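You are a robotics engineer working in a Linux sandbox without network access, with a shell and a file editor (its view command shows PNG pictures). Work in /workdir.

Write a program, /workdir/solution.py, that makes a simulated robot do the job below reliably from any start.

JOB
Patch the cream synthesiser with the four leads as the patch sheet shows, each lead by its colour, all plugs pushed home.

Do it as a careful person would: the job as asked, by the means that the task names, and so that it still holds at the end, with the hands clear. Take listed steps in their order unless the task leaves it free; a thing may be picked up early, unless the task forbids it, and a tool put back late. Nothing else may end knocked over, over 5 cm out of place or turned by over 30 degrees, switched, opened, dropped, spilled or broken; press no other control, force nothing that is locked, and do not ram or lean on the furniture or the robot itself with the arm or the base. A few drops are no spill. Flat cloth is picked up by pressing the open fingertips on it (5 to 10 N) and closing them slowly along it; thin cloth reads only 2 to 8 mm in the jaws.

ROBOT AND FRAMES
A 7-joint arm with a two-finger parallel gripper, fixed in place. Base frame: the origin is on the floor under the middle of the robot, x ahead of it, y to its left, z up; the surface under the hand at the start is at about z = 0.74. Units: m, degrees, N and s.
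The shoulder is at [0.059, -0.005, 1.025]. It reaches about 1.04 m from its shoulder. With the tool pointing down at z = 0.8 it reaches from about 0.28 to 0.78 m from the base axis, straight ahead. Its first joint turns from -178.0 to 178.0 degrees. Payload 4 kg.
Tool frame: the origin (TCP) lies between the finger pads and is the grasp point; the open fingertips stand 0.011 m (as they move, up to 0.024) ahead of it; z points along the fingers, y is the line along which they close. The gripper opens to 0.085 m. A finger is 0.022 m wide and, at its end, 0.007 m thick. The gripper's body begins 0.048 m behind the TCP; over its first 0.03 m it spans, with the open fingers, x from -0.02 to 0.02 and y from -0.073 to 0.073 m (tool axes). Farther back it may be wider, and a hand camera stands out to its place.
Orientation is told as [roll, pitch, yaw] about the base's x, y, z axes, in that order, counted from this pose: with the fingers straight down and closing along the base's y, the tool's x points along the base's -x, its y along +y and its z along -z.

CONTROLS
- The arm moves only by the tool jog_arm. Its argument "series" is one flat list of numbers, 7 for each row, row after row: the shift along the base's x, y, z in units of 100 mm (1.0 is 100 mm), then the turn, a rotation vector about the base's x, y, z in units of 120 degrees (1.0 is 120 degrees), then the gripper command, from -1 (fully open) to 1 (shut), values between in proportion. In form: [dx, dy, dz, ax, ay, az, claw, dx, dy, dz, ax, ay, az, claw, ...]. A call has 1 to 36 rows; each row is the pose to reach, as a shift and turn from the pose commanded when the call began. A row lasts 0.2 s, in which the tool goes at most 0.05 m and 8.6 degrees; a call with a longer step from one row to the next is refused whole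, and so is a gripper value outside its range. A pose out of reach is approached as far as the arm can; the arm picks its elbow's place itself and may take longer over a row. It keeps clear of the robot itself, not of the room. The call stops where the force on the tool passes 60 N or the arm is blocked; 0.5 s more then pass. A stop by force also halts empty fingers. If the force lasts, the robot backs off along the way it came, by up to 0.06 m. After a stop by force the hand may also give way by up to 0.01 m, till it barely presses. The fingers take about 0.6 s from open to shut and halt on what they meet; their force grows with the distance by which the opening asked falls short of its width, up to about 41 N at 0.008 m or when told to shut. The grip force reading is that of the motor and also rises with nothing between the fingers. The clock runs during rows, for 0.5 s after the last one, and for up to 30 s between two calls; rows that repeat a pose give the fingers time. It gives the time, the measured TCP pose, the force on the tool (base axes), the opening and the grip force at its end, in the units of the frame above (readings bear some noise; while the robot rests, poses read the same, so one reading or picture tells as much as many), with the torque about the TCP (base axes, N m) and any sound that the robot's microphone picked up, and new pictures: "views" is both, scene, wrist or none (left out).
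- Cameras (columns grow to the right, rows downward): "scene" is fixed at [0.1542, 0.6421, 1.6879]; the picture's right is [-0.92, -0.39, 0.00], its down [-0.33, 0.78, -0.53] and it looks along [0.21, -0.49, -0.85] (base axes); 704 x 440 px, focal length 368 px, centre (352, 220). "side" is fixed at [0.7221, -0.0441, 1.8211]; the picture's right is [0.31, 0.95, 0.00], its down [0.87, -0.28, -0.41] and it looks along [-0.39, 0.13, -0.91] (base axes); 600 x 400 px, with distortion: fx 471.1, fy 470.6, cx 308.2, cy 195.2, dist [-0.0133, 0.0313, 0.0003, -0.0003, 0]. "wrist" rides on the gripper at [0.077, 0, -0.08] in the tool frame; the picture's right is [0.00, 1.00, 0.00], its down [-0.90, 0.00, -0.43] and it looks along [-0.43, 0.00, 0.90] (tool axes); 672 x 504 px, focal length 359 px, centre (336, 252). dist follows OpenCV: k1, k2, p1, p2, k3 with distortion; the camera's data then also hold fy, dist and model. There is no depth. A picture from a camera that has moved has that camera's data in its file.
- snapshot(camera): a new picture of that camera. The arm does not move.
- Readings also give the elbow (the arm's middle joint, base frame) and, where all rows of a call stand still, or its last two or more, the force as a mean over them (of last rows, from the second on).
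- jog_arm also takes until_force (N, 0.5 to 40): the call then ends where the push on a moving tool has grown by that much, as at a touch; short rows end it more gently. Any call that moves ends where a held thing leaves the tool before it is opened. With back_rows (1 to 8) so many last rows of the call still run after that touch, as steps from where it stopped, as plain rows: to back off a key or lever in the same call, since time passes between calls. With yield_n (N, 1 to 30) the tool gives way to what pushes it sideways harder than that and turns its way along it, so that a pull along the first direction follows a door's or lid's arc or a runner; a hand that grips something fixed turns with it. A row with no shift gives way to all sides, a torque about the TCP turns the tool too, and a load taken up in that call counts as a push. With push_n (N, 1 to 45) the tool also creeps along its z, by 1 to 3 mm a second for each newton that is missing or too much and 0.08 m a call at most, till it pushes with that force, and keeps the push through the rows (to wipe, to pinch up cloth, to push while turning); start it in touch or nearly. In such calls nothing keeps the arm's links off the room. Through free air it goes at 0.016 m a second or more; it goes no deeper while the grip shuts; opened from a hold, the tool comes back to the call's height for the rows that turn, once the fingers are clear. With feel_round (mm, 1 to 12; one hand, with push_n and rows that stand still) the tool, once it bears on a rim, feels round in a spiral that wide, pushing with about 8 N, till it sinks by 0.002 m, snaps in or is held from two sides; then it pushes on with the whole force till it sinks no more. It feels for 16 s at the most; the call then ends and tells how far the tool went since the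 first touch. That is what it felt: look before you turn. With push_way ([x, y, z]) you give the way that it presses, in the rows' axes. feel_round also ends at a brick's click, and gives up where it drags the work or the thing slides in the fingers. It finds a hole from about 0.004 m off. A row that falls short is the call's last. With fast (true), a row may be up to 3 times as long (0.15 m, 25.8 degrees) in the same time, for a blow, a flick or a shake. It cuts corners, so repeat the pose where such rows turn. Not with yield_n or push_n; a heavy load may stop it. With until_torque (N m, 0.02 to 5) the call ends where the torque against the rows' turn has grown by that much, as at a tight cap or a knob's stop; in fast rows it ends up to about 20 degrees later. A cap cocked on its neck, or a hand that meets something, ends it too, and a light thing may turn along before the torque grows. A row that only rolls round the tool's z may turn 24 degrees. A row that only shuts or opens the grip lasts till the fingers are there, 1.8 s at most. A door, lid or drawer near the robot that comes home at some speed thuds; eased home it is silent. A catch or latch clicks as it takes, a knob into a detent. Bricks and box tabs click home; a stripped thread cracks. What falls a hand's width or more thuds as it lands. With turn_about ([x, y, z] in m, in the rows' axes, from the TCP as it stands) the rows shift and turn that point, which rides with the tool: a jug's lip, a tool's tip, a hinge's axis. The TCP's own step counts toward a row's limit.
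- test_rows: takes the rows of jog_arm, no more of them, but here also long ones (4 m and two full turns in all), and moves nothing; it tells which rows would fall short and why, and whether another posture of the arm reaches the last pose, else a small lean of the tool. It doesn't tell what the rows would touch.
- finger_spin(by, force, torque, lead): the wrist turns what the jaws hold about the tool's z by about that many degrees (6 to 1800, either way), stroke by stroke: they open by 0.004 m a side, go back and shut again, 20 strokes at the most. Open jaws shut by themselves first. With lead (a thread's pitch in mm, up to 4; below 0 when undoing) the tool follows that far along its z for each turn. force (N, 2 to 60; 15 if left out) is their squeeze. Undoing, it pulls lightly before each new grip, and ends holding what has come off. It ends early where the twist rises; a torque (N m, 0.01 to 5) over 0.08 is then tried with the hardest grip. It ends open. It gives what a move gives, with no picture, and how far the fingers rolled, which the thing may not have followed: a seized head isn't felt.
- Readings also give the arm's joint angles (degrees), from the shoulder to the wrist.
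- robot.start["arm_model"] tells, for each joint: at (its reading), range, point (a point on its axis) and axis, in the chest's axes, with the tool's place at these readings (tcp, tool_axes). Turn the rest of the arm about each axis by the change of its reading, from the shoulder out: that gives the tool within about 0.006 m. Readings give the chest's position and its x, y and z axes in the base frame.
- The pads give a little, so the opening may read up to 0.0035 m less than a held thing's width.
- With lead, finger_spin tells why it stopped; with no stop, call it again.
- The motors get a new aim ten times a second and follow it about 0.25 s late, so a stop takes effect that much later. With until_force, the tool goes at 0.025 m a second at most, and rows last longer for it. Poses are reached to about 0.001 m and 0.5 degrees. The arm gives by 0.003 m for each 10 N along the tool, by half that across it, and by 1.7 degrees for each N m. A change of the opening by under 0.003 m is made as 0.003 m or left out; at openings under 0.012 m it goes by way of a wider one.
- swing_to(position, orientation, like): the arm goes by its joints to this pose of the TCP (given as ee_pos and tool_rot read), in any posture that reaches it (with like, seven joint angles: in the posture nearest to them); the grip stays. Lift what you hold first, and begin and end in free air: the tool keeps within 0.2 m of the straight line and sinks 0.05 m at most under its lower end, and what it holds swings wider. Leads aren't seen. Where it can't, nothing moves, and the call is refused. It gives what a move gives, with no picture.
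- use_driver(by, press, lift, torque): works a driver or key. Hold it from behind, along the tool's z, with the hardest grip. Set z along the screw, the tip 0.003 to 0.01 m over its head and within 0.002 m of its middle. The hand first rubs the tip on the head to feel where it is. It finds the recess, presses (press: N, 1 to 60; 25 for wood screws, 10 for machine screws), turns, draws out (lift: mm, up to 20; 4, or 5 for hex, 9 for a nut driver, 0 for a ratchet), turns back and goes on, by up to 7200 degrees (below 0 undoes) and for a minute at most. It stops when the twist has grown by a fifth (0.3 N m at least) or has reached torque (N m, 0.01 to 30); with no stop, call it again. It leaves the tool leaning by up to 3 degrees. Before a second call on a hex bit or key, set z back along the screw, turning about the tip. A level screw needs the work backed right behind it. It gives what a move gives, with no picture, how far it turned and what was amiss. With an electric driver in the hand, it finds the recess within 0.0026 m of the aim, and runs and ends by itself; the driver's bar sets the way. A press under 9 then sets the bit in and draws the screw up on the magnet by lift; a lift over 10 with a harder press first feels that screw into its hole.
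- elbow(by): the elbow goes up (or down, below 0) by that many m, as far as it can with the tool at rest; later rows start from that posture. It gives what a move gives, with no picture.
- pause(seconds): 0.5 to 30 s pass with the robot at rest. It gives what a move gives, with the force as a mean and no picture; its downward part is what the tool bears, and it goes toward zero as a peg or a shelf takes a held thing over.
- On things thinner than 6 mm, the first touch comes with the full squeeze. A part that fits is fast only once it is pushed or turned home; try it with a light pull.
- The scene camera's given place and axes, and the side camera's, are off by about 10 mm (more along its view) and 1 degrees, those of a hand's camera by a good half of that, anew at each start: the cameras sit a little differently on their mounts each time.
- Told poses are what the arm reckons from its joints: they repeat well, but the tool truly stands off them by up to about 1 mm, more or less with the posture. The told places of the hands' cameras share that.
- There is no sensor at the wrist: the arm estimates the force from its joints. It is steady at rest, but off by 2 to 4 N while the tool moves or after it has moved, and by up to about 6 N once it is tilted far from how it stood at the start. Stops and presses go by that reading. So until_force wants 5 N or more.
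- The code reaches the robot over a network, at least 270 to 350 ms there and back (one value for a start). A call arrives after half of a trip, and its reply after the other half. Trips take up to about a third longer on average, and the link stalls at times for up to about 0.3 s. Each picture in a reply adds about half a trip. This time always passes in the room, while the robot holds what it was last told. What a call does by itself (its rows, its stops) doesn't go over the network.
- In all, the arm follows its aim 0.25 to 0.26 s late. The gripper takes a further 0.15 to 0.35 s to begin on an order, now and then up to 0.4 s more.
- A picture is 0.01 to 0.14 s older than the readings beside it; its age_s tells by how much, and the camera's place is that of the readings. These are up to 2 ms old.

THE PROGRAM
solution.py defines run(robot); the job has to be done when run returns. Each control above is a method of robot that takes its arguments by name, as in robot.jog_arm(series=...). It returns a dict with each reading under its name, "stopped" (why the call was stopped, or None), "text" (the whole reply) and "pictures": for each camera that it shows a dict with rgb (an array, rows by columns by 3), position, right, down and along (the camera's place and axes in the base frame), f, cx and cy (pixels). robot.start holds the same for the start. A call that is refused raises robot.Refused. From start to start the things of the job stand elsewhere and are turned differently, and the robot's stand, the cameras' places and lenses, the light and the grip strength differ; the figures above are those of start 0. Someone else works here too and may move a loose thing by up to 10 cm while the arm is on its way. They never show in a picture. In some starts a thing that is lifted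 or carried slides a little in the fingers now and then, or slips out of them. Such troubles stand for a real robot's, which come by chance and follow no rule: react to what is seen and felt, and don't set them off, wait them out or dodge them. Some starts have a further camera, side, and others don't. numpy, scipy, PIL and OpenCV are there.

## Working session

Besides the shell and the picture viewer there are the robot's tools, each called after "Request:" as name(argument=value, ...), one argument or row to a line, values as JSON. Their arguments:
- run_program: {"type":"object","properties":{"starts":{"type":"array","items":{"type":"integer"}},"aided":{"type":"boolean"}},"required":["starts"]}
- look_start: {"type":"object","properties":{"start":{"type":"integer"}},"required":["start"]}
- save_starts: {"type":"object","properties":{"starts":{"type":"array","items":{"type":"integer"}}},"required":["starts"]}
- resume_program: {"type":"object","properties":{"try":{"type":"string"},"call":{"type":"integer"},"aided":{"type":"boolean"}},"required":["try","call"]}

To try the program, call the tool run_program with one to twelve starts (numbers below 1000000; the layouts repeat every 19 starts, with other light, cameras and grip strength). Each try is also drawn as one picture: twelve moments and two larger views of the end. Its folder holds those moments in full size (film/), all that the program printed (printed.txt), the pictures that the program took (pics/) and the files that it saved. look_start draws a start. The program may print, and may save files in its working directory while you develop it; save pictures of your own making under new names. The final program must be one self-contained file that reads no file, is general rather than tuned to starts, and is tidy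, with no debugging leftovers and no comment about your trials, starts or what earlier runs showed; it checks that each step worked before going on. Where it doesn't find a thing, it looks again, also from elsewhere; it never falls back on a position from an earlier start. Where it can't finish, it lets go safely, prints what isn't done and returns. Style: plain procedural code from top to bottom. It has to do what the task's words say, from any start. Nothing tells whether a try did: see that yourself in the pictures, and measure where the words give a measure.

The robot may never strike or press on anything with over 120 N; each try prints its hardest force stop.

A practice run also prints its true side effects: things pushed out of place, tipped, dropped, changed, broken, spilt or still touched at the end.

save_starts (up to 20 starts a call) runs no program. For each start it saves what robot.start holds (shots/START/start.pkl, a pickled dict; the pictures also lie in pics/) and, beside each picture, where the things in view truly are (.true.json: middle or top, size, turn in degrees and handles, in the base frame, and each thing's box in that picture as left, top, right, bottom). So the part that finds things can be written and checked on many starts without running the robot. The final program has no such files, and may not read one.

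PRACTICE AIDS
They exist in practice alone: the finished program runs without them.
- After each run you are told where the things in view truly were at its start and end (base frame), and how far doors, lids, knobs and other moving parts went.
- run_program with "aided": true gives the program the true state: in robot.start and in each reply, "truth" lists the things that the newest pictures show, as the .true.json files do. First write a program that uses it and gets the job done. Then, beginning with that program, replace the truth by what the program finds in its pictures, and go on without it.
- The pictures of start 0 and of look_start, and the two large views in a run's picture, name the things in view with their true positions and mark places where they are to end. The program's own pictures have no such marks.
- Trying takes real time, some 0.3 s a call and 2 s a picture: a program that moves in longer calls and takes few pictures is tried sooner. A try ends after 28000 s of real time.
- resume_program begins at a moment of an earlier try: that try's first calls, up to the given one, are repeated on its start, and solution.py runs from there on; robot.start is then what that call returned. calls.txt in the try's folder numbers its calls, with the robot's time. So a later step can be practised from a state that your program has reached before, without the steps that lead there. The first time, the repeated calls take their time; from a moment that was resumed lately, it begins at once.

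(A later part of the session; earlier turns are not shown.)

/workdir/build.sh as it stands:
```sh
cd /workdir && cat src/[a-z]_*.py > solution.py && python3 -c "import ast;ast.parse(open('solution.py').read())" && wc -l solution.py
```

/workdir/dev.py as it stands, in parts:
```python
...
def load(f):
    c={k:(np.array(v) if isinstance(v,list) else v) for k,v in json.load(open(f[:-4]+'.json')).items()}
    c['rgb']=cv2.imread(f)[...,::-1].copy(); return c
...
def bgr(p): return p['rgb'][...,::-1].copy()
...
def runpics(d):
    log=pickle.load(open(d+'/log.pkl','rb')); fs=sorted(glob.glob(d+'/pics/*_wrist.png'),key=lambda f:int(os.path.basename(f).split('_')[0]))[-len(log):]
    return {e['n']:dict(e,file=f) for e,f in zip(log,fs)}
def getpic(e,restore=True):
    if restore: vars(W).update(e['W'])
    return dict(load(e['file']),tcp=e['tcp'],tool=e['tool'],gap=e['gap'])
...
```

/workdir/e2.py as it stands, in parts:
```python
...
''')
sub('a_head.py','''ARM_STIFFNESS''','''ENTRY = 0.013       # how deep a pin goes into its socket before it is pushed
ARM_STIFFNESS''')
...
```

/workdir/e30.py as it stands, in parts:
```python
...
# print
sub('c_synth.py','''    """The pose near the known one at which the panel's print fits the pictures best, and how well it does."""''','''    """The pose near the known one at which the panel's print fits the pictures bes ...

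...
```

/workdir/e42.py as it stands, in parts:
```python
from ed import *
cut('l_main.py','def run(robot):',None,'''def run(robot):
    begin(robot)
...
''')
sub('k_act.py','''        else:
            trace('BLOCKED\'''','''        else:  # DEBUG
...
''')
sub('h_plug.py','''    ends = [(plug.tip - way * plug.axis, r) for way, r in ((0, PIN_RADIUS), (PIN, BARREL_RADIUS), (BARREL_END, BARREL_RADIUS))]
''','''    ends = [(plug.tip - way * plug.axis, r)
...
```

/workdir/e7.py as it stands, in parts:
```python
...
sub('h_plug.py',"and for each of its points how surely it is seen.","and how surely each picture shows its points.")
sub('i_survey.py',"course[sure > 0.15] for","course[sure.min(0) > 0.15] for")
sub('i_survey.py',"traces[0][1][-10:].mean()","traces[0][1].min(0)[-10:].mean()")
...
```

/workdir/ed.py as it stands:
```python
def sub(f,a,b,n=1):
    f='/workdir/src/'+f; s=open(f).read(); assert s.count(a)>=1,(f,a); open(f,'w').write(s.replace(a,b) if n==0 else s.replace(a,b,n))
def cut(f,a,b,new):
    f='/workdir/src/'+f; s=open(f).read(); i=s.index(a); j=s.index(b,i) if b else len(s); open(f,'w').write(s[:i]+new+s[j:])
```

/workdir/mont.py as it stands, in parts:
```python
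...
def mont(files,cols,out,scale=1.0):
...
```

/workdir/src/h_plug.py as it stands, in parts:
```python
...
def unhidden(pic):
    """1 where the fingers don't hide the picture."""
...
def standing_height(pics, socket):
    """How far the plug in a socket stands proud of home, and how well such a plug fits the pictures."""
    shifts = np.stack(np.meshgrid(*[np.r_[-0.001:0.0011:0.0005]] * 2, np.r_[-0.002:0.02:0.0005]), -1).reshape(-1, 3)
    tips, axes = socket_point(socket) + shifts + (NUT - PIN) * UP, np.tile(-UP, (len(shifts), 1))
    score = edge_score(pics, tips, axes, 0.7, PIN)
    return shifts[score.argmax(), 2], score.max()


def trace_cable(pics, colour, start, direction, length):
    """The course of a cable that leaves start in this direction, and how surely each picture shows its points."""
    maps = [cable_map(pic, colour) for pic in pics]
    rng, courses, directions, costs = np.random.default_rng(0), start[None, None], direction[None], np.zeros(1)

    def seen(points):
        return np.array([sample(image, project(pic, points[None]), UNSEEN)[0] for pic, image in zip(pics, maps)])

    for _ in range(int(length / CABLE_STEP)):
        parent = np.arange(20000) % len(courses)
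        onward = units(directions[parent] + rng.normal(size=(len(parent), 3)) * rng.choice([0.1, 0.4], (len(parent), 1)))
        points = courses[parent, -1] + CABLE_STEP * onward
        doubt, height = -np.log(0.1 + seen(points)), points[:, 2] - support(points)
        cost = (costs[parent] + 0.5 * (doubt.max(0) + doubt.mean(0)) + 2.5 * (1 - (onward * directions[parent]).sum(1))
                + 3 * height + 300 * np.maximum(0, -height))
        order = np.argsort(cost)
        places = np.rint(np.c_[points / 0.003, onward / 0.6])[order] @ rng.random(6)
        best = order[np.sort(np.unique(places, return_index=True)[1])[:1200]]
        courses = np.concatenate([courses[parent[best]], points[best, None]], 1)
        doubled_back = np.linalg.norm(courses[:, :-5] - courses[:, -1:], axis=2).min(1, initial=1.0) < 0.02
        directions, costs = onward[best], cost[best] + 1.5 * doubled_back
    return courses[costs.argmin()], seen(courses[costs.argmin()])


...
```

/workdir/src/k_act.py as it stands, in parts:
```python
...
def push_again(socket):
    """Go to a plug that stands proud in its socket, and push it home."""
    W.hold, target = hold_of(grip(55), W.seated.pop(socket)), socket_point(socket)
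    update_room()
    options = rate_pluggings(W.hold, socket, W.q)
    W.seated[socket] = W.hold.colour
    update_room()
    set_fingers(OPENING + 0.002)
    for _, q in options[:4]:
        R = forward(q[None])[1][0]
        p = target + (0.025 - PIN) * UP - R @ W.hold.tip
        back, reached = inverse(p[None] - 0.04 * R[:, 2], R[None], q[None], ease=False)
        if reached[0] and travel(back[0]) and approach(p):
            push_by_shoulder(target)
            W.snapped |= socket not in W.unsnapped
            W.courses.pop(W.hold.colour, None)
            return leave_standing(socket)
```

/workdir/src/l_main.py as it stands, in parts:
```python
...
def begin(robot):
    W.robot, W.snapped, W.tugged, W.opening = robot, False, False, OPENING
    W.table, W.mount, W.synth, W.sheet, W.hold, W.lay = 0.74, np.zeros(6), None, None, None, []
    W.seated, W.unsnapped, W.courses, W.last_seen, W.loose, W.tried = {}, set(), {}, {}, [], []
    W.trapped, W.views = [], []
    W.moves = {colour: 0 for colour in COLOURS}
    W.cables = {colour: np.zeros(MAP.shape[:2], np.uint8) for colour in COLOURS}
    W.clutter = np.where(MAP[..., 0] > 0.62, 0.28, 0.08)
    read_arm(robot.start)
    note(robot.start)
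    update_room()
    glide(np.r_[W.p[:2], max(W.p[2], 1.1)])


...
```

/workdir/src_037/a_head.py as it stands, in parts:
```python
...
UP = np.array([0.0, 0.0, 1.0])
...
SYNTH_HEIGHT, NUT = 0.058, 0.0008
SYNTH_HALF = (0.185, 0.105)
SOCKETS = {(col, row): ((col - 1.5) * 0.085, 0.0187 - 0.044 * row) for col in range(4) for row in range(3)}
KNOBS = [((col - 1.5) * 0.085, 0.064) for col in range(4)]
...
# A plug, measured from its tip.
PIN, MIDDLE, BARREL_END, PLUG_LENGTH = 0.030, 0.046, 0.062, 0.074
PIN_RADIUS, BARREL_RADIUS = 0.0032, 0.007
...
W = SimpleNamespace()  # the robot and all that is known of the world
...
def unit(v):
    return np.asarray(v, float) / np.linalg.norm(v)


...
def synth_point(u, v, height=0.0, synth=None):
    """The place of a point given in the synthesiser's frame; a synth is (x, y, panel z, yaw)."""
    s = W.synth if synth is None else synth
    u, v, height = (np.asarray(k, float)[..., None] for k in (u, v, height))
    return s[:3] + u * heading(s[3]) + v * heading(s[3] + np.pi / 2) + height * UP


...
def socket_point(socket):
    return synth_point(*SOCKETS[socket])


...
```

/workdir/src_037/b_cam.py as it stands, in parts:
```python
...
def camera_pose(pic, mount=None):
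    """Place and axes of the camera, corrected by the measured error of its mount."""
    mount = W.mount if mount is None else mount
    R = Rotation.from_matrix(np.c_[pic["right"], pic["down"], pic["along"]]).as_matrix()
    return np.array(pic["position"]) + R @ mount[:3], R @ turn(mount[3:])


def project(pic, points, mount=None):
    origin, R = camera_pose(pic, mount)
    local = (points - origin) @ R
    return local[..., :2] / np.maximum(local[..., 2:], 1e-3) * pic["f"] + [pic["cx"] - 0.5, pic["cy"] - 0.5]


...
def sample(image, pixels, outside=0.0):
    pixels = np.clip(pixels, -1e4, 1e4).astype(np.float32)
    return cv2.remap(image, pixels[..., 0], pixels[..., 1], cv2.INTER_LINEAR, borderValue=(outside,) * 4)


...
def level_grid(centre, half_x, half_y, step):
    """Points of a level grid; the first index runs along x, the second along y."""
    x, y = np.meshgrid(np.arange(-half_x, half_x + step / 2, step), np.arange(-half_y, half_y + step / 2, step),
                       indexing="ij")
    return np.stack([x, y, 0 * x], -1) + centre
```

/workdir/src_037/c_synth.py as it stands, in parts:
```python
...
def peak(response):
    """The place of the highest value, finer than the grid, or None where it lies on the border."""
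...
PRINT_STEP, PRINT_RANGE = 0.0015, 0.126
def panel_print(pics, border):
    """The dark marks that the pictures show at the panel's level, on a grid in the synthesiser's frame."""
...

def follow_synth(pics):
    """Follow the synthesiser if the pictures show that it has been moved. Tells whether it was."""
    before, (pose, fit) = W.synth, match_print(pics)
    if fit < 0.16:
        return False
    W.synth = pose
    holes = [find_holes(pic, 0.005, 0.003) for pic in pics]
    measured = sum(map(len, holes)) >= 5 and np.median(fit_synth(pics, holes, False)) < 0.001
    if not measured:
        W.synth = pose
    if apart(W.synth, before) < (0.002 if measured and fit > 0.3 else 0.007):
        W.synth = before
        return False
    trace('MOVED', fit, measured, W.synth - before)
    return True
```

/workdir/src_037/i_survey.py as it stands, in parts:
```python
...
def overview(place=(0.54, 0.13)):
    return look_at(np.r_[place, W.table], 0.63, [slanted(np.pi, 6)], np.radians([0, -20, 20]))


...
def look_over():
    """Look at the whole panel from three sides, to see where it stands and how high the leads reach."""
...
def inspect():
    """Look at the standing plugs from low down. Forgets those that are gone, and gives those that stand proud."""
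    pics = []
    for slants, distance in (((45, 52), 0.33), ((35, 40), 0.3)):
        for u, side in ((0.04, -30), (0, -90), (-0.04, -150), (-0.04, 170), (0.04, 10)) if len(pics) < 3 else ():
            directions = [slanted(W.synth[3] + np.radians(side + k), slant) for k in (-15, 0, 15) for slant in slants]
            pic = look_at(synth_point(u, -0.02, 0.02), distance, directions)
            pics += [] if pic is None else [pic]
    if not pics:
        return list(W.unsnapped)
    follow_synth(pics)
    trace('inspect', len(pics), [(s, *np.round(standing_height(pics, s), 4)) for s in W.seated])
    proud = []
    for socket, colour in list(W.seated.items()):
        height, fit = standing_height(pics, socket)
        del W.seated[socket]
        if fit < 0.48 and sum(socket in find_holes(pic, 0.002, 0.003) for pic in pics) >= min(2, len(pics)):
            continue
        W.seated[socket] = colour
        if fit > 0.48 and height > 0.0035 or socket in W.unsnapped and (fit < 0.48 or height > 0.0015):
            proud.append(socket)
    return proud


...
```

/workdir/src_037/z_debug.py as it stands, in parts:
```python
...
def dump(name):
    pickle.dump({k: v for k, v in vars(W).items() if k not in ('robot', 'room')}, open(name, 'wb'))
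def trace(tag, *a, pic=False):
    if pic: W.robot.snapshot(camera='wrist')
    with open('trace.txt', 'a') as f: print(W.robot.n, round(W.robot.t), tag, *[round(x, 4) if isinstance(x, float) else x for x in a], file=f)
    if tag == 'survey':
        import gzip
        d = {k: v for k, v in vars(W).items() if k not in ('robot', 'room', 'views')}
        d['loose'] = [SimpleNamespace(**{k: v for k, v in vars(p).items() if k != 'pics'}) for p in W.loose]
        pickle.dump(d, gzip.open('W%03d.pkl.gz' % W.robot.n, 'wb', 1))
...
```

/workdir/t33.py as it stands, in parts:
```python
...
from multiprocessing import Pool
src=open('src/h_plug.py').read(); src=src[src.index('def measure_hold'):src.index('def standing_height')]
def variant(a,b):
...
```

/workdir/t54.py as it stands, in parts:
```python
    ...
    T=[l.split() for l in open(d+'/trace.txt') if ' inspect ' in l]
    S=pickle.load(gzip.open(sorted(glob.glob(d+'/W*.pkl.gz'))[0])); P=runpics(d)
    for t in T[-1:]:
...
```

```bash
cd /workdir; cat > e50.py <<'EOF'
from ed import *
sub('a_head.py','PIN, MIDDLE, BARREL_END, PLUG_LENGTH = 0.030, 0.046, 0.062, 0.074','PIN, MIDDLE, RING, BARREL_END, PLUG_LENGTH = 0.030, 0.046, 0.06175, 0.062, 0.074')
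sub('c_synth.py','def follow_synth(pics):','''def panel_shift(pic, socket):
    """How far off its known place a picture shows the print round a socket, or None if it doesn't show it."""
    grid = level_grid(np.zeros(3), *SYNTH_HALF, PRINT_STEP)[..., :2]
    weight = np.exp(-((grid - SOCKETS[socket])**2).sum(2) / (2 * 0.06**2)) * (abs(grid) < (0.168, 0.1)).all(2)
    for place, radius in [(SOCKETS[s], 0.013) for s in W.seated] + [(knob, 0.022) for knob in KNOBS]:
        weight *= np.linalg.norm(grid - place, axis=2) > radius
    pattern = (W.print * weight).astype(np.float32)
    score = cv2.matchTemplate(panel_print([pic], 4 * PRINT_STEP), pattern, cv2.TM_CCORR)
    at = peak(score)
    if at is None or score.max() < 0.15 * (pattern * W.print).sum():
        return None
    return synth_point(*((at - 4) * PRINT_STEP)) - W.synth[:3]


def follow_synth(pics):''')
sub('h_plug.py','def trace_cable(pics','''def ring_height(pics, socket):
    """How far a plug that is nearly home stands proud, finely told by the bright ring at its barrel's end; or None."""
    heights, angles, ridges = np.r_[-0.005:0.0105:0.00025], np.radians(np.r_[-40:41:10])[:, None], []
    for pic in pics:
        shift = panel_shift(pic, socket)
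        if shift is None:
            continue
        ring = socket_point(socket) + shift + (NUT + RING - PIN) * UP
        toward = unit((camera_pose(pic)[0] - ring) * [1, 1, 0])
        front = 0.0062 * (np.cos(angles) * toward + np.sin(angles) * np.cross(UP, toward))
        pixels = project(pic, ring + heights[:, None, None] * UP + front)
        if sample(unhidden(pic), pixels).min() > 0.5:
            grey = np.log(sample(pic["rgb"].astype(np.float32), pixels).mean(2) + 10)
            ridges.append(np.tanh(2 * (grey[9:-9] - np.maximum(grey[:-18], grey[18:]))).mean(1))
    return heights[9:-9][np.mean(ridges, 0).argmax()] if len(ridges) >= 2 else None


def trace_cable(pics''')
EOF
python3 e50.py; cat > t60.py <<'EOF'
exec(open('dev.py').read())
cases=pickle.load(open('/tmp/insp.pkl','rb')); A=[]
for name,pics,st in cases:
    vars(W).update(st); t=time.process_time()
    r={s:ring_height(pics,s) for s in W.seated}; A+=[np.nan if h is None else h*1000 for h in r.values()]
    f={s:(None if h is None else round(h*1000,2),round(standing_height(pics,s)[0]*1000,2)) for s,h in r.items() if h is None or abs(h)>0.0006}
    if f: print(name,len(pics),f)
print(time.process_time()-t,np.unique(np.round(A,2),return_counts=True))
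EOF
python3 t60.py; python3 t58.py | cut -c1-200
```

```text
029_start46 4 {(1, 2): (np.float64(0.75), np.float64(0.5))}
029_start52 4 {(1, 0): (np.float64(1.25), np.float64(0.5))}
029_start54 4 {(3, 0): (np.float64(1.0), np.float64(2.5))}
029_start56 4 {(1, 2): (np.float64(0.75), np.float64(0.5))}
029_start57 5 {(3, 0): (np.float64(-0.75), np.float64(0.5))}
033_start65 4 {(1, 1): (np.float64(1.25), np.float64(0.5))}
033_start67 4 {(3, 0): (np.float64(-0.75), np.float64(1.5))}
033_start73 4 {(3, 0): (np.float64(0.75), np.float64(0.0)), (0, 0): (np.float64(0.75), np.float64(1.0))}
037_start75 5 {(1, 0): (np.float64(1.75), np.float64(1.5))}
037_start77 4 {(1, 2): (np.float64(1.0), np.float64(1.0))}
037_start78 5 {(2, 0): (np.float64(0.75), np.float64(1.0))}
037_start81 4 {(1, 2): (np.float64(0.75), np.float64(-0.5))}
1.0228738059999998 (array([-0.75, -0.5 , -0.25,  0.  ,  0.25,  0.5 ,  0.75,  1.  ,  1.25,  1.75]), array([  2,   4,  49, 137,  67,  17,   6,   2,   2,   1]))
029_start48 (1, 0) 0.0 [(645, 6)] -0.0295] [ 1.8 -2.7 13.3] []
029_start51 (0, 0) 0.5 [(240, 6)] -0.0009 -0.0291] [-1.5 1.9 21.4] []
029_start52 (1, 0) 1.25 [(464, 6)] -0.0004 -0.0302] [-4. -2.1 25.9] []
029_start54 (1, 0) -0.25 [(213, 5), (445, 6)] 0.0002 -0.0293] [-1.7 -0.2 18.9] []
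029_start54 (2, 1) 0.0 [(350, 5), (436, 6)] 0.0013 -0.0307] [-2.2 -1.5 11.7] []
029_start57 (3, 0) -0.75 [(111, 5), (495, 6)] -0.0303] [ 1.2 2. 20.5] []
029_start57 (1, 1) 0.25 [(186, 5), (650, 6)] 0.0001 -0.0313] [-2.7 -1.4 20.7] ['SNAG@650']
033_start65 (3, 0) 0.75 [(80, 5), (456, 6), (481, 5), (511, 6)] -0.002 -0.0313] [-3.1 -2.5 20.8] ['SNAG@511']
033_start65 (1, 1) 1.25 [(741, 6)] -0.0022 -0.0317] [-5. -5.3 19.5] []
033_start67 (3, 0) -0.75 [(65, 5), (134, 6), (352, 5), (431, 6)] -0.0299] [ 0.5 -2.3 22.4] ['TAUT@431']
033_start73 (0, 0) 0.75 [(182, 6)] -0.0005 -0.0242] [-10.7 -1.5 25.7] []
(array([-0.5 , -0.25,  0.  ,  0.25,  0.5 ,  0.75,  1.  ]), array([ 2, 24, 85, 54, 10,  4,  1]))
```

```bash
cd /workdir; cat > e51.py <<'EOF'
from ed import *
sub('i_survey.py','''        if fit > 0.48 and height > 0.0035 or socket in W.unsnapped and (fit < 0.48 or height > 0.0015):
            proud.append(socket)
''','''        ring = ring_height(pics, socket)
        trace('ring', socket, ring)
        if (fit > 0.48 and height > 0.0035 or socket in W.unsnapped and (fit < 0.48 or height > 0.0015)
                or ring is not None and ring > (0.0014 if socket in W.pushed_again else 0.0007)):
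            proud.append(socket)
''')
sub('l_main.py','W.trapped, W.views = [], []','W.trapped, W.views, W.pushed_again = [], [], set()')
sub('k_act.py','''            W.snapped |= socket not in W.unsnapped
''','''            W.snapped |= socket not in W.unsnapped
            W.pushed_again.add(socket)
''')
EOF
python3 e51.py
cat > c1.py <<'EOF'
def go():
    W.views=[]; W.tugged=False; W.pushed_again=set()
    for lap in range(2):
        proud=inspect(); trace('proud',proud)
        if not proud: break
        for s in proud:
            push_again(s); look_over()
    overview()
EOF
grep -h " inspect " runs/037_start77/trace.txt runs/029_start52/trace.txt runs/033_start65/trace.txt | cut -c1-30; grep -h " wires " runs/037_start7[578]/trace.txt | cut -c1-20 | tr '\n' ';'; python3 mkres.py c1.py 037_start75:475 037_start78:512; ls runs | tail -3
```

```text
524 1183 inspect 4 [((0, 0), n
478 1100 inspect 4 [((3, 0), n
422 996 inspect 4 [((3, 0), np
631 1451 inspect 4 [((3, 0), n
755 1729 inspect 4 [((3, 0), n
86 199 wires 3 {'blu;157 346 wires 3 {'bl;200 446 wires 3 {'bl;298 660 wires 3 {'bl;338 752 wires 3 {'bl;384 849 wires 3 {'bl;422 939 wires 3 {'bl;464 1030 wires 3 {'b;63 157 wires 3 {};105 257 wires 3 {'re;168 397 wires 3 {'re;210 498 wires 3 {'re;291 663 wires 3 {'re;326 747 wires 3 {'re;391 886 wires 3 {'re;438 996 wires 3 {'re;514 1154 wires 3 {'r;72 168 wires 3 {'blu;142 313 wires 3 {'bl;180 405 wires 3 {'bl;257 570 wires 3 {'bl;296 660 wires 3 {'bl;364 800 wires 3 {'bl;416 909 wires 3 {'bl;501 1069 wires 3 {'b;2126 solution.py
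037_start84
037_start85
037_start86
```

Request:
resume_program(
  try="037_start75",
  call=475,
  aided=true,
)

```text
start 75: the program ran to its end; ended at 1177 s after 53 calls; force stops 0; side effects: none; picture: runs/038_start75/film.png
truly, at the start (base frame, m): red patch lead middle [0.469, 0.409, 0.744]; red patch plug middle [0.337, 0.389, 0.747], turned 96.0 degrees; red patch plug middle [0.337, 0.429, 0.747], turned -95.0 degrees; blue patch lead middle [0.496, -0.189, 0.744]; blue patch plug middle [0.364, -0.212, 0.747], turned 102.0 degrees; blue patch plug middle [0.364, -0.172, 0.747], turned -97.0 degrees; yellow patch lead middle [0.497, -0.259, 0.744]; yellow patch plug middle [0.364, -0.28, 0.747], turned 110.0 degrees; yellow patch plug middle [0.364, -0.24, 0.747], turned -116.0 degrees; green patch lead middle [0.494, -0.33, 0.744]; green patch plug middle [0.362, -0.351, 0.747], turned 101.0 degrees; green patch plug middle [0.36, -0.311, 0.747], turned -100.0 degrees; patch synthesiser oscillator knob middle [0.547, 0.169, 0.807], turned to 135.0 degrees (shut 0.0, open 270.0); patch synthesiser filter knob middle [0.526, 0.087, 0.807], turned to 135.0 degrees (shut 0.0, open 270.0); patch synthesiser middle [0.453, 0.062, 0.77], turned -105.0 degrees; patch synthesiser modulator knob middle [0.504, 0.004, 0.807], turned to 135.0 degrees (shut 0.0, open 270.0)
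truly, at the end (base frame, m): red patch lead middle [0.451, 0.182, 0.901]; red patch plug middle [0.502, 0.181, 0.806], turned -85.0 degrees; red patch plug middle [0.481, 0.098, 0.805], turned -170.0 degrees; blue patch lead middle [0.379, 0.034, 0.837]; blue patch plug middle [0.438, 0.109, 0.805], turned -129.0 degrees; blue patch plug middle [0.438, -0.066, 0.805], turned 104.0 degrees; yellow patch lead middle [0.4, 0.023, 0.925]; yellow patch plug middle [0.46, 0.016, 0.805], turned 151.0 degrees; yellow patch plug middle [0.353, -0.044, 0.805], turned 99.0 degrees; green patch lead middle [0.41, 0.093, 0.934]; green patch plug middle [0.396, 0.12, 0.805], turned -110.0 degrees; green patch plug middle [0.417, 0.027, 0.805], turned 108.0 degrees
truly, parts that move: patch synthesiser oscillator knob turns from 0 (shut) to 270 (open) degrees: 135 at the start, 135 to 135 on the way, 135 at the end; patch synthesiser filter knob turns from 0 (shut) to 270 (open) degrees: 135 at the start, 135 to 135 on the way, 135 at the end; patch synthesiser modulator knob turns from 0 (shut) to 270 (open) degrees: 135 at the start, 135 to 135 on the way, 135 at the end; patch synthesiser amplifier knob turns from 0 (shut) to 270 (open) degrees: 135 at the start, 135 to 135 on the way, 135 at the end
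```

```bash
cd /workdir; cut -c1-220 runs/038_start75/trace.txt | sed 's/np.float64//g'
```

```text
11 1083 inspect 5 [((3, 0), (0.0), (0.6484)), ((1, 1), (-0.0005), (0.6561)), ((0, 0), (-0.0005), (0.6567)), ((1, 0), (0.0015), (0.6551)), ((
11 1083 ring (3, 0) 0.0
11 1083 ring (1, 1) 0.0
11 1083 ring (0, 0) 0.0003
11 1083 ring (1, 0) 0.002
11 1083 ring (3, 2) 0.0003
11 1083 ring (2, 0) 0.0
11 1083 ring (2, 1) 0.0
11 1083 ring (1, 2) 0.0003
11 1083 proud [(1, 0)]
19 1101 shifted 0.067 0.006 [ 0.5  0.8 -0.5]
29 1116 pushed False [((9.4), 10), ((8.9), 14), ((9.0), 20), ((8.9), 26), ((8.8), 30), ((6.1), 31), ((3.5), 32), ((1.6), 33), ((1.
40 1141 wires 3 {'blue': 0.068, 'yellow': 0.197, 'green': 0.22, 'red': 0.156}
51 1170 inspect 5 [((3, 0), (-0.0005), (0.6474)), ((1, 1), (-0.0005), (0.6542)), ((0, 0), (-0.0005), (0.6568)), ((3, 2), (-0.0005), (0.6402)
51 1170 ring (3, 0) 0.0
51 1170 ring (1, 1) 0.0
51 1170 ring (0, 0) 0.0003
51 1170 ring (3, 2) 0.0003
51 1170 ring (2, 0) 0.0
51 1170 ring (2, 1) -0.0002
51 1170 ring (1, 2) 0.0003
51 1170 ring (1, 0) -0.0002
51 1170 proud []
53 1176 swingforce [2.9 2.9 3.4 3.7 3.9]
```

Request:
resume_program(
  try="037_start78",
  call=512,
  aided=true,
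)

```text
start 78: the program ran to its end; ended at 1271 s after 82 calls; force stops 1, the hardest at 60 N; side effects: none; picture: runs/039_start78/film.png
truly, at the start (base frame, m): red patch lead middle [0.464, 0.458, 0.744]; red patch plug middle [0.334, 0.483, 0.747], turned 76.0 degrees; red patch plug middle [0.347, 0.521, 0.747], turned -115.0 degrees; blue patch lead middle [0.511, -0.132, 0.744]; blue patch plug middle [0.38, -0.157, 0.747], turned 99.0 degrees; blue patch plug middle [0.379, -0.117, 0.747], turned -94.0 degrees; yellow patch lead middle [0.496, -0.207, 0.744]; yellow patch plug middle [0.364, -0.23, 0.747], turned 110.0 degrees; yellow patch plug middle [0.364, -0.19, 0.747], turned -122.0 degrees; green patch lead middle [0.52, -0.279, 0.744]; green patch plug middle [0.39, -0.308, 0.747], turned 104.0 degrees; green patch plug middle [0.386, -0.268, 0.747], turned -90.0 degrees
truly, at the end (base frame, m): red patch lead middle [0.438, 0.17, 0.844]; red patch plug middle [0.435, 0.279, 0.805], turned -46.0 degrees; red patch plug middle [0.458, 0.197, 0.805], turned -152.0 degrees; blue patch lead middle [0.446, 0.115, 0.841]; blue patch plug middle [0.415, 0.186, 0.806], turned -106.0 degrees; blue patch plug middle [0.502, 0.033, 0.805], turned 91.0 degrees; yellow patch lead middle [0.458, 0.034, 0.834]; yellow patch plug middle [0.417, 0.01, 0.805], turned 107.0 degrees; yellow patch plug middle [0.48, 0.115, 0.805], turned 76.0 degrees; green patch lead middle [0.412, 0.143, 0.861]; green patch plug middle [0.373, 0.174, 0.806], turned -69.0 degrees; green patch plug middle [0.437, 0.104, 0.805], turned 103.0 degrees
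truly, parts that move: patch synthesiser amplifier knob turns from 0 (shut) to 270 (open) degrees: 135 at the start, 135 to 135 on the way, 135 at the end; patch synthesiser modulator knob turns from 0 (shut) to 270 (open) degrees: 135 at the start, 135 to 135 on the way, 135 at the end; patch synthesiser filter knob turns from 0 (shut) to 270 (open) degrees: 135 at the start, 135 to 135 on the way, 135 at the end; patch synthesiser oscillator knob turns from 0 (shut) to 270 (open) degrees: 135 at the start, 135 to 135 on the way, 135 at the end
```

```bash
cd /workdir; cut -c1-420 runs/039_start78/trace.txt | sed 's/np.float64//g' | grep -v "inspect"; grep pushed runs/038_start75/trace.txt | sed 's/np.float64//g'
```

```text
2 1101 REFUSED swing_to it found no way there; nothing moved
2 1101 REFUSED swing_to it found no way there; nothing moved
2 1101 REFUSED swing_to it found no way there; nothing moved
11 1123 ring (3, 0) -0.0007
11 1123 ring (1, 1) 0.0
11 1123 ring (3, 2) -0.0002
11 1123 ring (2, 0) 0.0008
11 1123 ring (0, 0) 0.0005
11 1123 ring (1, 0) 0.0
11 1123 ring (2, 1) -0.0005
11 1123 ring (1, 2) 0.0
11 1123 proud [(2, 0)]
19 1140 shifted 0.067 0.0061 [-1.2 -0.3 -1.6]
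26 1150 pushed False [((11.1), 12), ((10.3), 17), ((10.2), 22), ((10.0), 28), ((9.7), 34), ((9.1), 38), ((9.1), 44)] [-0.      0.0007 -0.0219] [-4.6 -3.4 42.8]
37 1174 wires 3 {'blue': 0.086, 'red': 0.13, 'green': 0.098, 'yellow': 0.064}
39 1185 REFUSED swing_to it found no way there; nothing moved
39 1185 REFUSED swing_to it found no way there; nothing moved
39 1185 REFUSED swing_to it found no way there; nothing moved
48 1207 ring (3, 0) 0.008
48 1207 ring (1, 1) 0.0
48 1207 ring (3, 2) -0.0002
48 1207 ring (0, 0) 0.0
48 1207 ring (1, 0) 0.0
48 1207 ring (2, 1) -0.0002
48 1207 ring (1, 2) 0.0003
48 1207 ring (2, 0) -0.0002
48 1207 proud [(3, 0)]
56 1225 shifted 0.067 0.0061 [-1.2 -0.2 -2.4]
63 1236 pushed False [((10.6), 11), ((10.7), 17), ((10.6), 22), ((10.7), 28), ((10.6), 32), ((10.5), 38), ((10.5), 44)] [ 0.0004  0.0011 -0.0205] [-5.5 -1.9 41.2]
74 1262 wires 3 {'red': 0.086, 'green': 0.097, 'yellow': 0.076, 'blue': 0.09}
76 1270 swingforce [3.3 3.6 4.2 4.6 4.9]
29 1116 pushed False [((9.4), 10), ((8.9), 14), ((9.0), 20), ((8.9), 26), ((8.8), 30), ((6.1), 31), ((3.5), 32), ((1.6), 33), ((1.1), 38), ((0.4), 43)] [ 0.0023  0.0002 -0.0306] [-1.7 -4.3 42.2]
```

```bash
cd /workdir; cat > t61.py <<'EOF'
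exec(open('dev.py').read())
import gzip
src=open('src/h_plug.py').read(); f=src[src.index('def ring_height'):src.index('def trace_cable')]
exec(f.replace('def ring_height','def ring_prof').replace("return heights[9:-9][np.mean(ridges, 0).argmax()] if len(ridges) >= 2 else None","return heights[9:-9],np.array(ridges)"))
cases=pickle.load(open('/tmp/insp.pkl','rb'))
if not any(c[0].startswith('039') for c in cases):
  for d,d0 in (('runs/038_start75','runs/037_start75'),('runs/039_start78','runs/037_start78')):
    T=[l.split() for l in open(d+'/trace.txt') if ' inspect ' in l]
    S=pickle.load(gzip.open(sorted(glob.glob(d0+'/W*.pkl.gz'))[0])); P=runpics(d)
    for t in T:
        n,k=int(t[0]),int(t[3]); ns=[m for m in sorted(P) if m<=n][-k:]
        pics=[getpic(P[m]) for m in ns]; st=P[ns[-1]]['W']
        cases.append((d[5:]+'_%d'%n,pics,dict(st,print=S['print'],arm=S['arm'])))
  pickle.dump(cases,open('/tmp/insp.pkl','wb'))
R=[]
for name,pics,st in cases:
    vars(W).update(st)
    for s in W.seated:
        h,r=ring_prof(pics,s); R.append((name,s,h,r))
pickle.dump(R,open('/tmp/ring.pkl','wb'))
q=np.array([r.mean(0).max() for _,_,h,r in R]); print(np.sort(q)[:12].round(2),np.median(q))
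for name,s,h,r in R:
    m=r.mean(0)
    if m.max()<0.25 or h[m.argmax()]>0.0006: print(name,s,len(r),round(h[m.argmax()]*1000,2),m.max().round(2),[(round(h[x.argmax()]*1000,2).item(),x.max().round(2).item()) for x in r])
name,pics,st=cases[-1]; vars(W).update(st); ims=[]
for p in pics:
    c=project(p,socket_point((3,0))+0.02*UP).astype(int); im=np.pad(bgr(p),((60,60),(60,60),(0,0)))[c[1]+10:c[1]+110,c[0]+10:c[0]+110]
    ims.append(cv2.resize(im,None,fx=3,fy=3,interpolation=cv2.INTER_CUBIC))
mont(ims,len(ims),'v/a.png',1)
EOF
python3 t61.py
```

```text
[-0.21 -0.18 -0.16 -0.16 -0.09 -0.09 -0.08 -0.06 -0.01  0.01  0.01  0.02] 0.42235798
029_start44 (0, 0) 5 0.0 0.2 [(0.0, -0.07999999821186066), (-0.75, 0.49000000953674316), (0.0, 0.550000011920929), (1.75, 0.3799999952316284), (-0.25, 0.41999998688697815)]
029_start45 (3, 2) 4 -0.25 0.12 [(-2.25, -0.07000000029802322), (0.5, 0.8199999928474426), (-0.25, 0.7300000190734863), (-1.75, 0.2199999988079071)]
029_start46 (3, 0) 3 0.25 0.2 [(0.25, 0.05999999865889549), (-0.25, 0.6600000262260437), (1.0, 0.3700000047683716)]
029_start46 (1, 2) 4 0.75 0.01 [(3.5, 0.3199999928474426), (1.5, 0.5899999737739563), (1.0, 0.6000000238418579), (-0.5, 0.6800000071525574)]
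029_start48 (2, 0) 4 -0.5 0.07 [(-1.5, 0.03999999910593033), (0.0, 0.49000000953674316), (-0.5, 0.5400000214576721), (-2.75, -0.029999999329447746)]
029_start48 (2, 1) 4 0.5 0.08 [(0.5, 0.5299999713897705), (4.0, 0.019999999552965164), (7.25, -0.17000000178813934), (0.5, 0.5799999833106995)]
029_start50 (1, 0) 4 0.25 0.11 [(1.25, -0.03999999910593033), (-2.0, 0.18000000715255737), (0.0, 0.7400000095367432), (0.0, 0.4099999964237213)]
029_start51 (1, 0) 5 -0.25 0.02 [(7.25, -0.10000000149011612), (-2.75, -0.11999999731779099), (6.25, -0.009999999776482582), (-0.5, 0.3400000035762787), (-0.25, 0.3799999952316284)]
029_start51 (2, 1) 5 -0.25 0.17 [(-0.25, 0.6000000238418579), (0.75, 0.10999999940395355), (6.25, -0.23999999463558197), (-0.75, -0.0), (-0.25, 0.5600000023841858)]
029_start51 (1, 2) 5 0.25 0.25 [(0.25, 0.4699999988079071), (2.0, 0.07000000029802322), (0.25, 0.38999998569488525), (-0.5, 0.46000000834465027), (0.0, 0.46000000834465027)]
029_start52 (3, 2) 4 -0.5 0.23 [(1.0, 0.10000000149011612), (-0.75, 0.49000000953674316), (-0.5, 0.3499999940395355), (-0.5, 0.20000000298023224)]
029_start52 (1, 0) 4 1.25 0.36 [(1.0, 0.4300000071525574), (8.0, 0.3100000023841858), (1.0, 0.550000011920929), (1.0, 0.20000000298023224)]
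029_start53 (3, 0) 4 0.25 0.21 [(1.25, 0.5400000214576721), (-0.75, 0.5699999928474426), (-0.25, 0.6399999856948853), (1.0, 0.3100000023841858)]
029_start53 (0, 0) 4 0.0 0.09 [(3.5, 0.3700000047683716), (0.0, 0.8199999928474426), (0.0, 0.6700000166893005), (2.75, 0.5199999809265137)]
029_start54 (3, 0) 2 1.0 0.37 [(1.25, 0.5199999809265137), (0.5, 0.36000001430511475)]
029_start56 (1, 0) 4 0.0 0.19 [(3.0, 0.6100000143051147), (0.0, 0.4300000071525574), (0.0, 0.6800000071525574), (-0.25, 0.5799999833106995)]
029_start56 (1, 2) 4 0.75 -0.09 [(4.75, 0.6399999856948853), (0.75, 0.2199999988079071), (0.75, 0.6200000047683716), (3.5, -0.05999999865889549)]
029_start57 (3, 0) 5 -0.75 -0.08 [(0.75, 0.07000000029802322), (8.0, -0.27000001072883606), (-0.5, 0.3499999940395355), (-2.5, 0.03999999910593033), (-2.5, -0.009999999776482582)]
029_start57 (2, 1) 5 0.0 -0.18 [(8.0, -0.20999999344348907), (1.25, -0.05000000074505806), (0.5, 0.1899999976158142), (4.5, -0.029999999329447746), (-1.0, 0.46000000834465027)]
029_start57 (1, 2) 5 0.25 0.23 [(-0.5, 0.2199999988079071), (1.0, 0.6499999761581421), (1.0, 0.5400000214576721), (-0.25, 0.5199999809265137), (-0.75, 0.47999998927116394)]
033_start60 (0, 0) 5 0.0 0.25 [(-0.75, 0.3799999952316284), (-0.25, 0.5600000023841858), (0.25, 0.5699999928474426), (1.75, 0.3799999952316284), (-0.25, 0.33000001311302185)]
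033_start65 (3, 0) 4 0.5 0.08 [(1.0, 0.4300000071525574), (-0.25, 0.3100000023841858), (-0.25, 0.3700000047683716), (2.5, 0.3199999928474426)]
033_start65 (1, 1) 4 1.25 0.36 [(1.0, 0.4099999964237213), (1.5, 0.5099999904632568), (1.0, 0.4000000059604645), (0.75, 0.30000001192092896)]
033_start66 (2, 0) 5 -0.25 0.07 [(-1.5, 0.11999999731779099), (0.5, 0.9100000262260437), (0.0, 0.6100000143051147), (-1.25, -0.029999999329447746), (-2.25, 0.029999999329447746)]
033_start66 (1, 0) 5 0.5 0.17 [(0.25, 0.8399999737739563), (1.25, 0.11999999731779099), (2.75, 0.3799999952316284), (1.5, 0.1899999976158142), (0.25, 0.4099999964237213)]
033_start67 (3, 0) 3 -0.75 0.13 [(5.25, 0.10999999940395355), (-0.25, 0.5799999833106995), (-1.25, 0.3400000035762787)]
033_start73 (3, 0) 2 0.75 0.43 [(0.5, 0.5099999904632568), (0.75, 0.41999998688697815)]
033_start73 (0, 0) 4 0.75 0.62 [(0.75, 0.5400000214576721), (0.75, 0.800000011920929), (1.0, 0.6399999856948853), (0.75, 0.49000000953674316)]
037_start75 (1, 0) 5 1.75 0.41 [(1.25, 0.47999998927116394), (2.0, 0.4099999964237213), (2.0, 0.44999998807907104), (2.25, 0.4000000059604645), (1.75, 0.47999998927116394)]
037_start76 (3, 0) 5 -0.5 -0.16 [(4.25, 0.3400000035762787), (6.5, 0.28999999165534973), (1.25, -0.17000000178813934), (-0.5, 0.2800000011920929), (2.0, -0.05999999865889549)]
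037_start76 (3, 2) 5 0.0 0.25 [(0.75, 0.30000001192092896), (-0.25, 0.5299999713897705), (-0.25, 0.3100000023841858), (-0.25, 0.17000000178813934), (0.25, 0.25999999046325684)]
037_start76 (1, 0) 5 -0.25 -0.01 [(5.25, -0.10999999940395355), (-0.25, -0.1899999976158142), (-0.25, 0.4000000059604645), (-1.0, 0.3199999928474426), (-1.0, -0.15000000596046448)]
037_start76 (1, 2) 5 0.25 0.25 [(-0.5, 0.4300000071525574), (0.25, 0.5199999809265137), (1.0, 0.44999998807907104), (-0.25, 0.07999999821186066), (-0.25, 0.3799999952316284)]
037_start76 (1, 1) 5 -0.25 0.06 [(-0.75, 0.3100000023841858), (8.0, 0.30000001192092896), (-2.25, -0.27000001072883606), (-0.25, 0.4000000059604645), (-0.25, 0.3700000047683716)]
037_start77 (0, 0) 4 0.0 0.17 [(-1.0, 0.18000000715255737), (-0.25, 0.44999998807907104), (0.25, 0.47999998927116394), (-2.75, 0.019999999552965164)]
037_start77 (3, 0) 4 0.0 0.11 [(0.75, 0.25), (-1.0, 0.23000000417232513), (-0.5, 0.30000001192092896), (1.0, 0.23999999463558197)]
037_start77 (3, 2) 3 0.5 0.18 [(1.5, 0.25), (0.0, 0.3799999952316284), (0.75, 0.28999999165534973)]
037_start77 (2, 0) 4 0.25 0.15 [(0.25, 0.41999998688697815), (4.5, -0.05999999865889549), (-0.5, 0.12999999523162842), (0.25, 0.3499999940395355)]
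037_start77 (1, 2) 4 1.0 0.12 [(-0.5, 0.36000001430511475), (1.25, 0.47999998927116394), (1.25, 0.4300000071525574), (-0.75, 0.3100000023841858)]
037_start78 (3, 0) 5 -0.5 -0.06 [(-0.75, 0.09000000357627869), (-0.25, 0.14000000059604645), (-1.0, -0.17000000178813934), (2.25, 0.14000000059604645), (-0.5, 0.3400000035762787)]
037_start78 (1, 1) 5 0.25 0.21 [(8.0, -0.03999999910593033), (0.75, 0.5799999833106995), (0.0, 0.5099999904632568), (0.0, 0.47999998927116394), (-0.75, 0.10999999940395355)]
037_start78 (2, 0) 5 0.75 0.3 [(1.0, 0.28999999165534973), (0.25, 0.05000000074505806), (0.75, 0.5799999833106995), (0.5, 0.46000000834465027), (1.0, 0.38999998569488525)]
037_start79 (1, 0) 5 0.5 0.01 [(0.25, 0.2800000011920929), (2.5, -0.15000000596046448), (2.0, 0.7200000286102295), (0.5, 0.11999999731779099), (-0.25, 0.6200000047683716)]
037_start80 (2, 0) 4 0.0 0.2 [(-0.25, 0.6399999856948853), (-0.25, 0.09000000357627869), (7.75, -0.019999999552965164), (0.25, 0.6499999761581421)]
037_start81 (2, 0) 4 0.0 0.19 [(-0.25, 0.4099999964237213), (-0.25, 0.1899999976158142), (3.75, -0.12999999523162842), (-0.25, 0.699999988079071)]
037_start81 (1, 2) 4 0.75 0.2 [(1.0, 0.20999999344348907), (1.0, 0.5600000023841858), (0.25, 0.6000000238418579), (-1.5, 0.07999999821186066)]
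037_start84 (2, 0) 4 -0.25 0.25 [(-0.5, 0.20000000298023224), (-0.75, 0.5400000214576721), (0.25, -0.11999999731779099), (0.0, 0.5299999713897705)]
037_start85 (3, 0) 5 0.0 0.11 [(0.25, 0.2199999988079071), (2.25, -0.009999999776482582), (-0.75, 0.38999998569488525), (-0.25, 0.05000000074505806), (0.0, 0.4300000071525574)]
037_start86 (3, 0) 4 0.5 0.23 [(0.75, 0.5199999809265137), (3.5, 0.05000000074505806), (-0.25, 0.6100000143051147), (1.0, 0.33000001311302185)]
037_start86 (3, 2) 5 0.0 0.21 [(1.75, 0.2199999988079071), (-0.25, 0.14000000059604645), (-0.5, 0.44999998807907104), (-0.25, 0.4399999976158142), (0.25, 0.3799999952316284)]
037_start86 (2, 1) 5 0.0 -0.16 [(-0.25, 0.5899999737739563), (3.75, -0.3499999940395355), (4.0, -0.14000000059604645), (6.25, 0.3100000023841858), (0.25, -0.14000000059604645)]
038_start75_11 (1, 0) 5 2.0 0.41 [(1.5, 0.4300000071525574), (2.0, 0.36000001430511475), (2.25, 0.5), (2.25, 0.41999998688697815), (1.75, 0.5299999713897705)]
039_start78_11 (3, 0) 5 -0.75 -0.09 [(-0.75, 0.11999999731779099), (-1.5, 0.07999999821186066), (-0.5, -0.07000000029802322), (2.25, 0.12999999523162842), (-0.75, 0.30000001192092896)]
039_start78_11 (2, 0) 5 0.75 0.31 [(1.0, 0.07999999821186066), (0.5, 0.3199999928474426), (0.5, 0.4699999988079071), (0.5, 0.41999998688697815), (1.25, 0.4099999964237213)]
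039_start78_11 (2, 1) 5 -0.5 0.22 [(0.75, -0.11999999731779099), (-0.5, 0.5199999809265137), (-1.0, 0.41999998688697815), (-0.75, 0.4399999976158142), (8.0, 0.05000000074505806)]
039_start78_48 (3, 0) 5 8.0 -0.21 [(8.0, -0.2800000011920929), (-1.75, 0.09000000357627869), (8.0, -0.28999999165534973), (2.75, 0.20000000298023224), (0.25, 0.27000001072883606)]
039_start78_48 (1, 2) 5 0.25 0.24 [(-0.25, 0.47999998927116394), (0.5, 0.5799999833106995), (1.5, 0.11999999731779099), (-0.25, 0.14000000059604645), (-0.5, 0.3199999928474426)]
```

View /workdir/v/a.png

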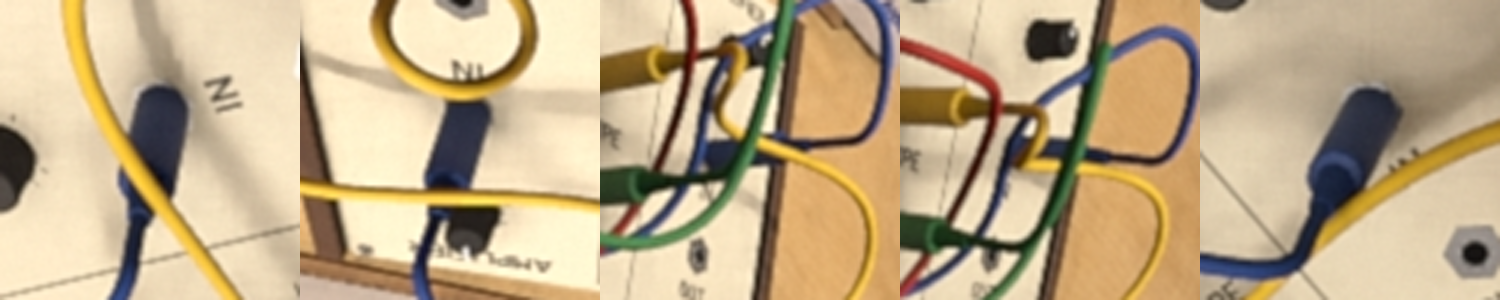

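```bash
cd /workdir; cat > t62.py <<'EOF'
import pickle,numpy as np
R=pickle.load(open('/tmp/ring.pkl','rb'))
for lo in (-1,-0.2,0):
    E=[]
    for name,s,h,r in R:
        m=np.maximum(r,lo).mean(0); E.append((round(h[m.argmax()]*1000,2).item(),round(float(m.max()),2),name,s))
    print(lo,dict(zip(*[k.tolist() for k in np.unique([e[0] for e in E],return_counts=True)])),[(t,sum(e[1]<t for e in E)) for t in (0.15,0.2,0.25)])
    print('  ',[e for e in E if e[0]>0.6])
EOF
python3 t62.py
```

```text
-1 {-0.75: 3, -0.5: 5, -0.25: 55, 0.0: 150, 0.25: 74, 0.5: 18, 0.75: 7, 1.0: 2, 1.25: 2, 1.75: 1, 2.0: 1, 8.0: 1} [(0.15, 24), (0.2, 31), (0.25, 43)]
   [(0.75, 0.01, '029_start46', (1, 2)), (1.25, 0.36, '029_start52', (1, 0)), (1.0, 0.37, '029_start54', (3, 0)), (0.75, -0.09, '029_start56', (1, 2)), (1.25, 0.36, '033_start65', (1, 1)), (0.75, 0.43, '033_start73', (3, 0)), (0.75, 0.62, '033_start73', (0, 0)), (1.75, 0.41, '037_start75', (1, 0)), (1.0, 0.12, '037_start77', (1, 2)), (0.75, 0.3, '037_start78', (2, 0)), (0.75, 0.2, '037_start81', (1, 2)), (2.0, 0.41, '038_start75_11', (1, 0)), (0.75, 0.31, '039_start78_11', (2, 0)), (8.0, -0.21, '039_start78_48', (3, 0))]
-0.2 {-0.75: 3, -0.5: 4, -0.25: 60, 0.0: 148, 0.25: 76, 0.5: 15, 0.75: 6, 1.0: 1, 1.25: 4, 1.75: 1, 2.0: 1} [(0.15, 17), (0.2, 26), (0.25, 38)]
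   [(1.25, 0.19, '029_start46', (1, 2)), (1.25, 0.36, '029_start52', (1, 0)), (1.0, 0.37, '029_start54', (3, 0)), (0.75, 0.11, '029_start56', (1, 2)), (1.25, 0.36, '033_start65', (1, 1)), (0.75, 0.43, '033_start73', (3, 0)), (0.75, 0.62, '033_start73', (0, 0)), (1.75, 0.41, '037_start75', (1, 0)), (1.25, 0.13, '037_start77', (1, 2)), (0.75, 0.3, '037_start78', (2, 0)), (0.75, 0.26, '037_start81', (1, 2)), (2.0, 0.41, '038_start75_11', (1, 0)), (0.75, 0.31, '039_start78_11', (2, 0))]
0 {-1.0: 1, -0.75: 2, -0.5: 8, -0.25: 59, 0.0: 151, 0.25: 70, 0.5: 14, 0.75: 6, 1.0: 2, 1.25: 4, 1.75: 1, 2.0: 1} [(0.15, 10), (0.2, 15), (0.25, 23)]
   [(1.25, 0.29, '029_start46', (1, 2)), (1.25, 0.36, '029_start52', (1, 0)), (1.0, 0.37, '029_start54', (3, 0)), (0.75, 0.21, '029_start56', (1, 2)), (0.75, 0.26, '029_start57', (1, 2)), (1.25, 0.36, '033_start65', (1, 1)), (0.75, 0.43, '033_start73', (3, 0)), (0.75, 0.62, '033_start73', (0, 0)), (1.75, 0.41, '037_start75', (1, 0)), (1.25, 0.23, '037_start77', (1, 2)), (1.0, 0.31, '037_start78', (2, 0)), (0.75, 0.31, '037_start81', (1, 2)), (2.0, 0.41, '038_start75_11', (1, 0)), (0.75, 0.31, '039_start78_11', (2, 0))]
```

```bash
cd /workdir; cat > e52.py <<'EOF'
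from ed import *
cut('h_plug.py','def ring_height','def trace_cable','''def ring_height(pics, socket):
    """How far a plug that is nearly home stands proud, finely told by the bright ring at its barrel's end.

    Gives None if the ring is hidden.
    """
    heights, angles, ridges = np.r_[-0.005:0.009:0.00025], np.radians(np.r_[-40:41:10])[:, None], []
    for pic in pics:
        shift = panel_shift(pic, socket)
        if shift is None:
            continue
        ring = socket_point(socket) + shift + (NUT + RING - PIN) * UP
        toward = unit((camera_pose(pic)[0] - ring) * [1, 1, 0])
        front = 0.0062 * (np.cos(angles) * toward + np.sin(angles) * np.cross(UP, toward))
        pixels = project(pic, ring + heights[:, None, None] * UP + front)
        if sample(unhidden(pic), pixels).min() > 0.5:
            grey = np.log(sample(pic["rgb"].astype(np.float32), pixels).mean(2) + 10)
            brighter = grey[9:-9] - np.maximum(grey[:-18], grey[18:])
            ridges.append(np.maximum(np.tanh(2 * brighter).mean(1), -0.2))
    if len(ridges) < 2 or np.mean(ridges, 0).max() < 0.2:
        return None
    return heights[9:-9][np.mean(ridges, 0).argmax()]


''')
EOF
python3 e52.py; python3 t60.py | sed 's/np.float64//g' | grep -v None | tail -14;  python3 t60.py | tail -1; sed -n '/^def inspect/,/^def find_patch/p' src/i_survey.py
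```

```text
029_start52 4 {(1, 0): ((1.25), (0.5))}
029_start54 4 {(3, 0): ((1.0), (2.5))}
033_start73 4 {(3, 0): ((0.75), (0.0)), (0, 0): ((0.75), (1.0))}
037_start75 5 {(1, 0): ((1.75), (1.5))}
037_start81 4 {(1, 2): ((0.75), (-0.5))}
038_start75_11 5 {(1, 0): ((2.0), (1.5))}
1.121139902000003 (array([-0.75, -0.5 , -0.25,  0.  ,  0.25,  0.5 ,  0.75,  1.  ,  1.25,  1.75,  2.  ,   nan]), array([  1,   1,  52, 143,  73,  13,   5,   1,   2,   1,   1,  26]))
1.034150105000002 (array([-0.75, -0.5 , -0.25,  0.  ,  0.25,  0.5 ,  0.75,  1.  ,  1.25,  1.75,  2.  ,   nan]), array([  1,   1,  52, 143,  73,  13,   5,   1,   2,   1,   1,  26]))
def inspect():
    """Look at the standing plugs from low down. Forgets those that are gone, and gives those that stand proud."""
    pics = []
    for slants, distance in (((45, 52), 0.33), ((35, 40), 0.3)):
        for u, side in ((0.04, -30), (0, -90), (-0.04, -150), (-0.04, 170), (0.04, 10)) if len(pics) < 3 else ():
            directions = [slanted(W.synth[3] + np.radians(side + k), slant) for k in (-15, 0, 15) for slant in slants]
            pic = look_at(synth_point(u, -0.02, 0.02), distance, directions)
            pics += [] if pic is None else [pic]
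    if not pics:
        return list(W.unsnapped)
    follow_synth(pics)
    trace('inspect', len(pics), [(s, *np.round(standing_height(pics, s), 4)) for s in W.seated])
    proud = []
    for socket, colour in list(W.seated.items()):
        height, fit = standing_height(pics, socket)
        del W.seated[socket]
        if fit < 0.48 and sum(socket in find_holes(pic, 0.002, 0.003) for pic in pics) >= min(2, len(pics)):
            continue
        W.seated[socket] = colour
        ring = ring_height(pics, socket)
        trace('ring', socket, ring)
        if (fit > 0.48 and height > 0.0035 or socket in W.unsnapped and (fit < 0.48 or height > 0.0015)
                or ring is not None and ring > (0.0014 if socket in W.pushed_again else 0.0007)):
            proud.append(socket)
    return proud


def find_patch():
```

```bash
cd /workdir; python3 tidy.py; sh build.sh; rm -rf src_040; cp -r src src_040
```

```text
2046 lines; longest 124
unused in swing {None}
2132 solution.py
```

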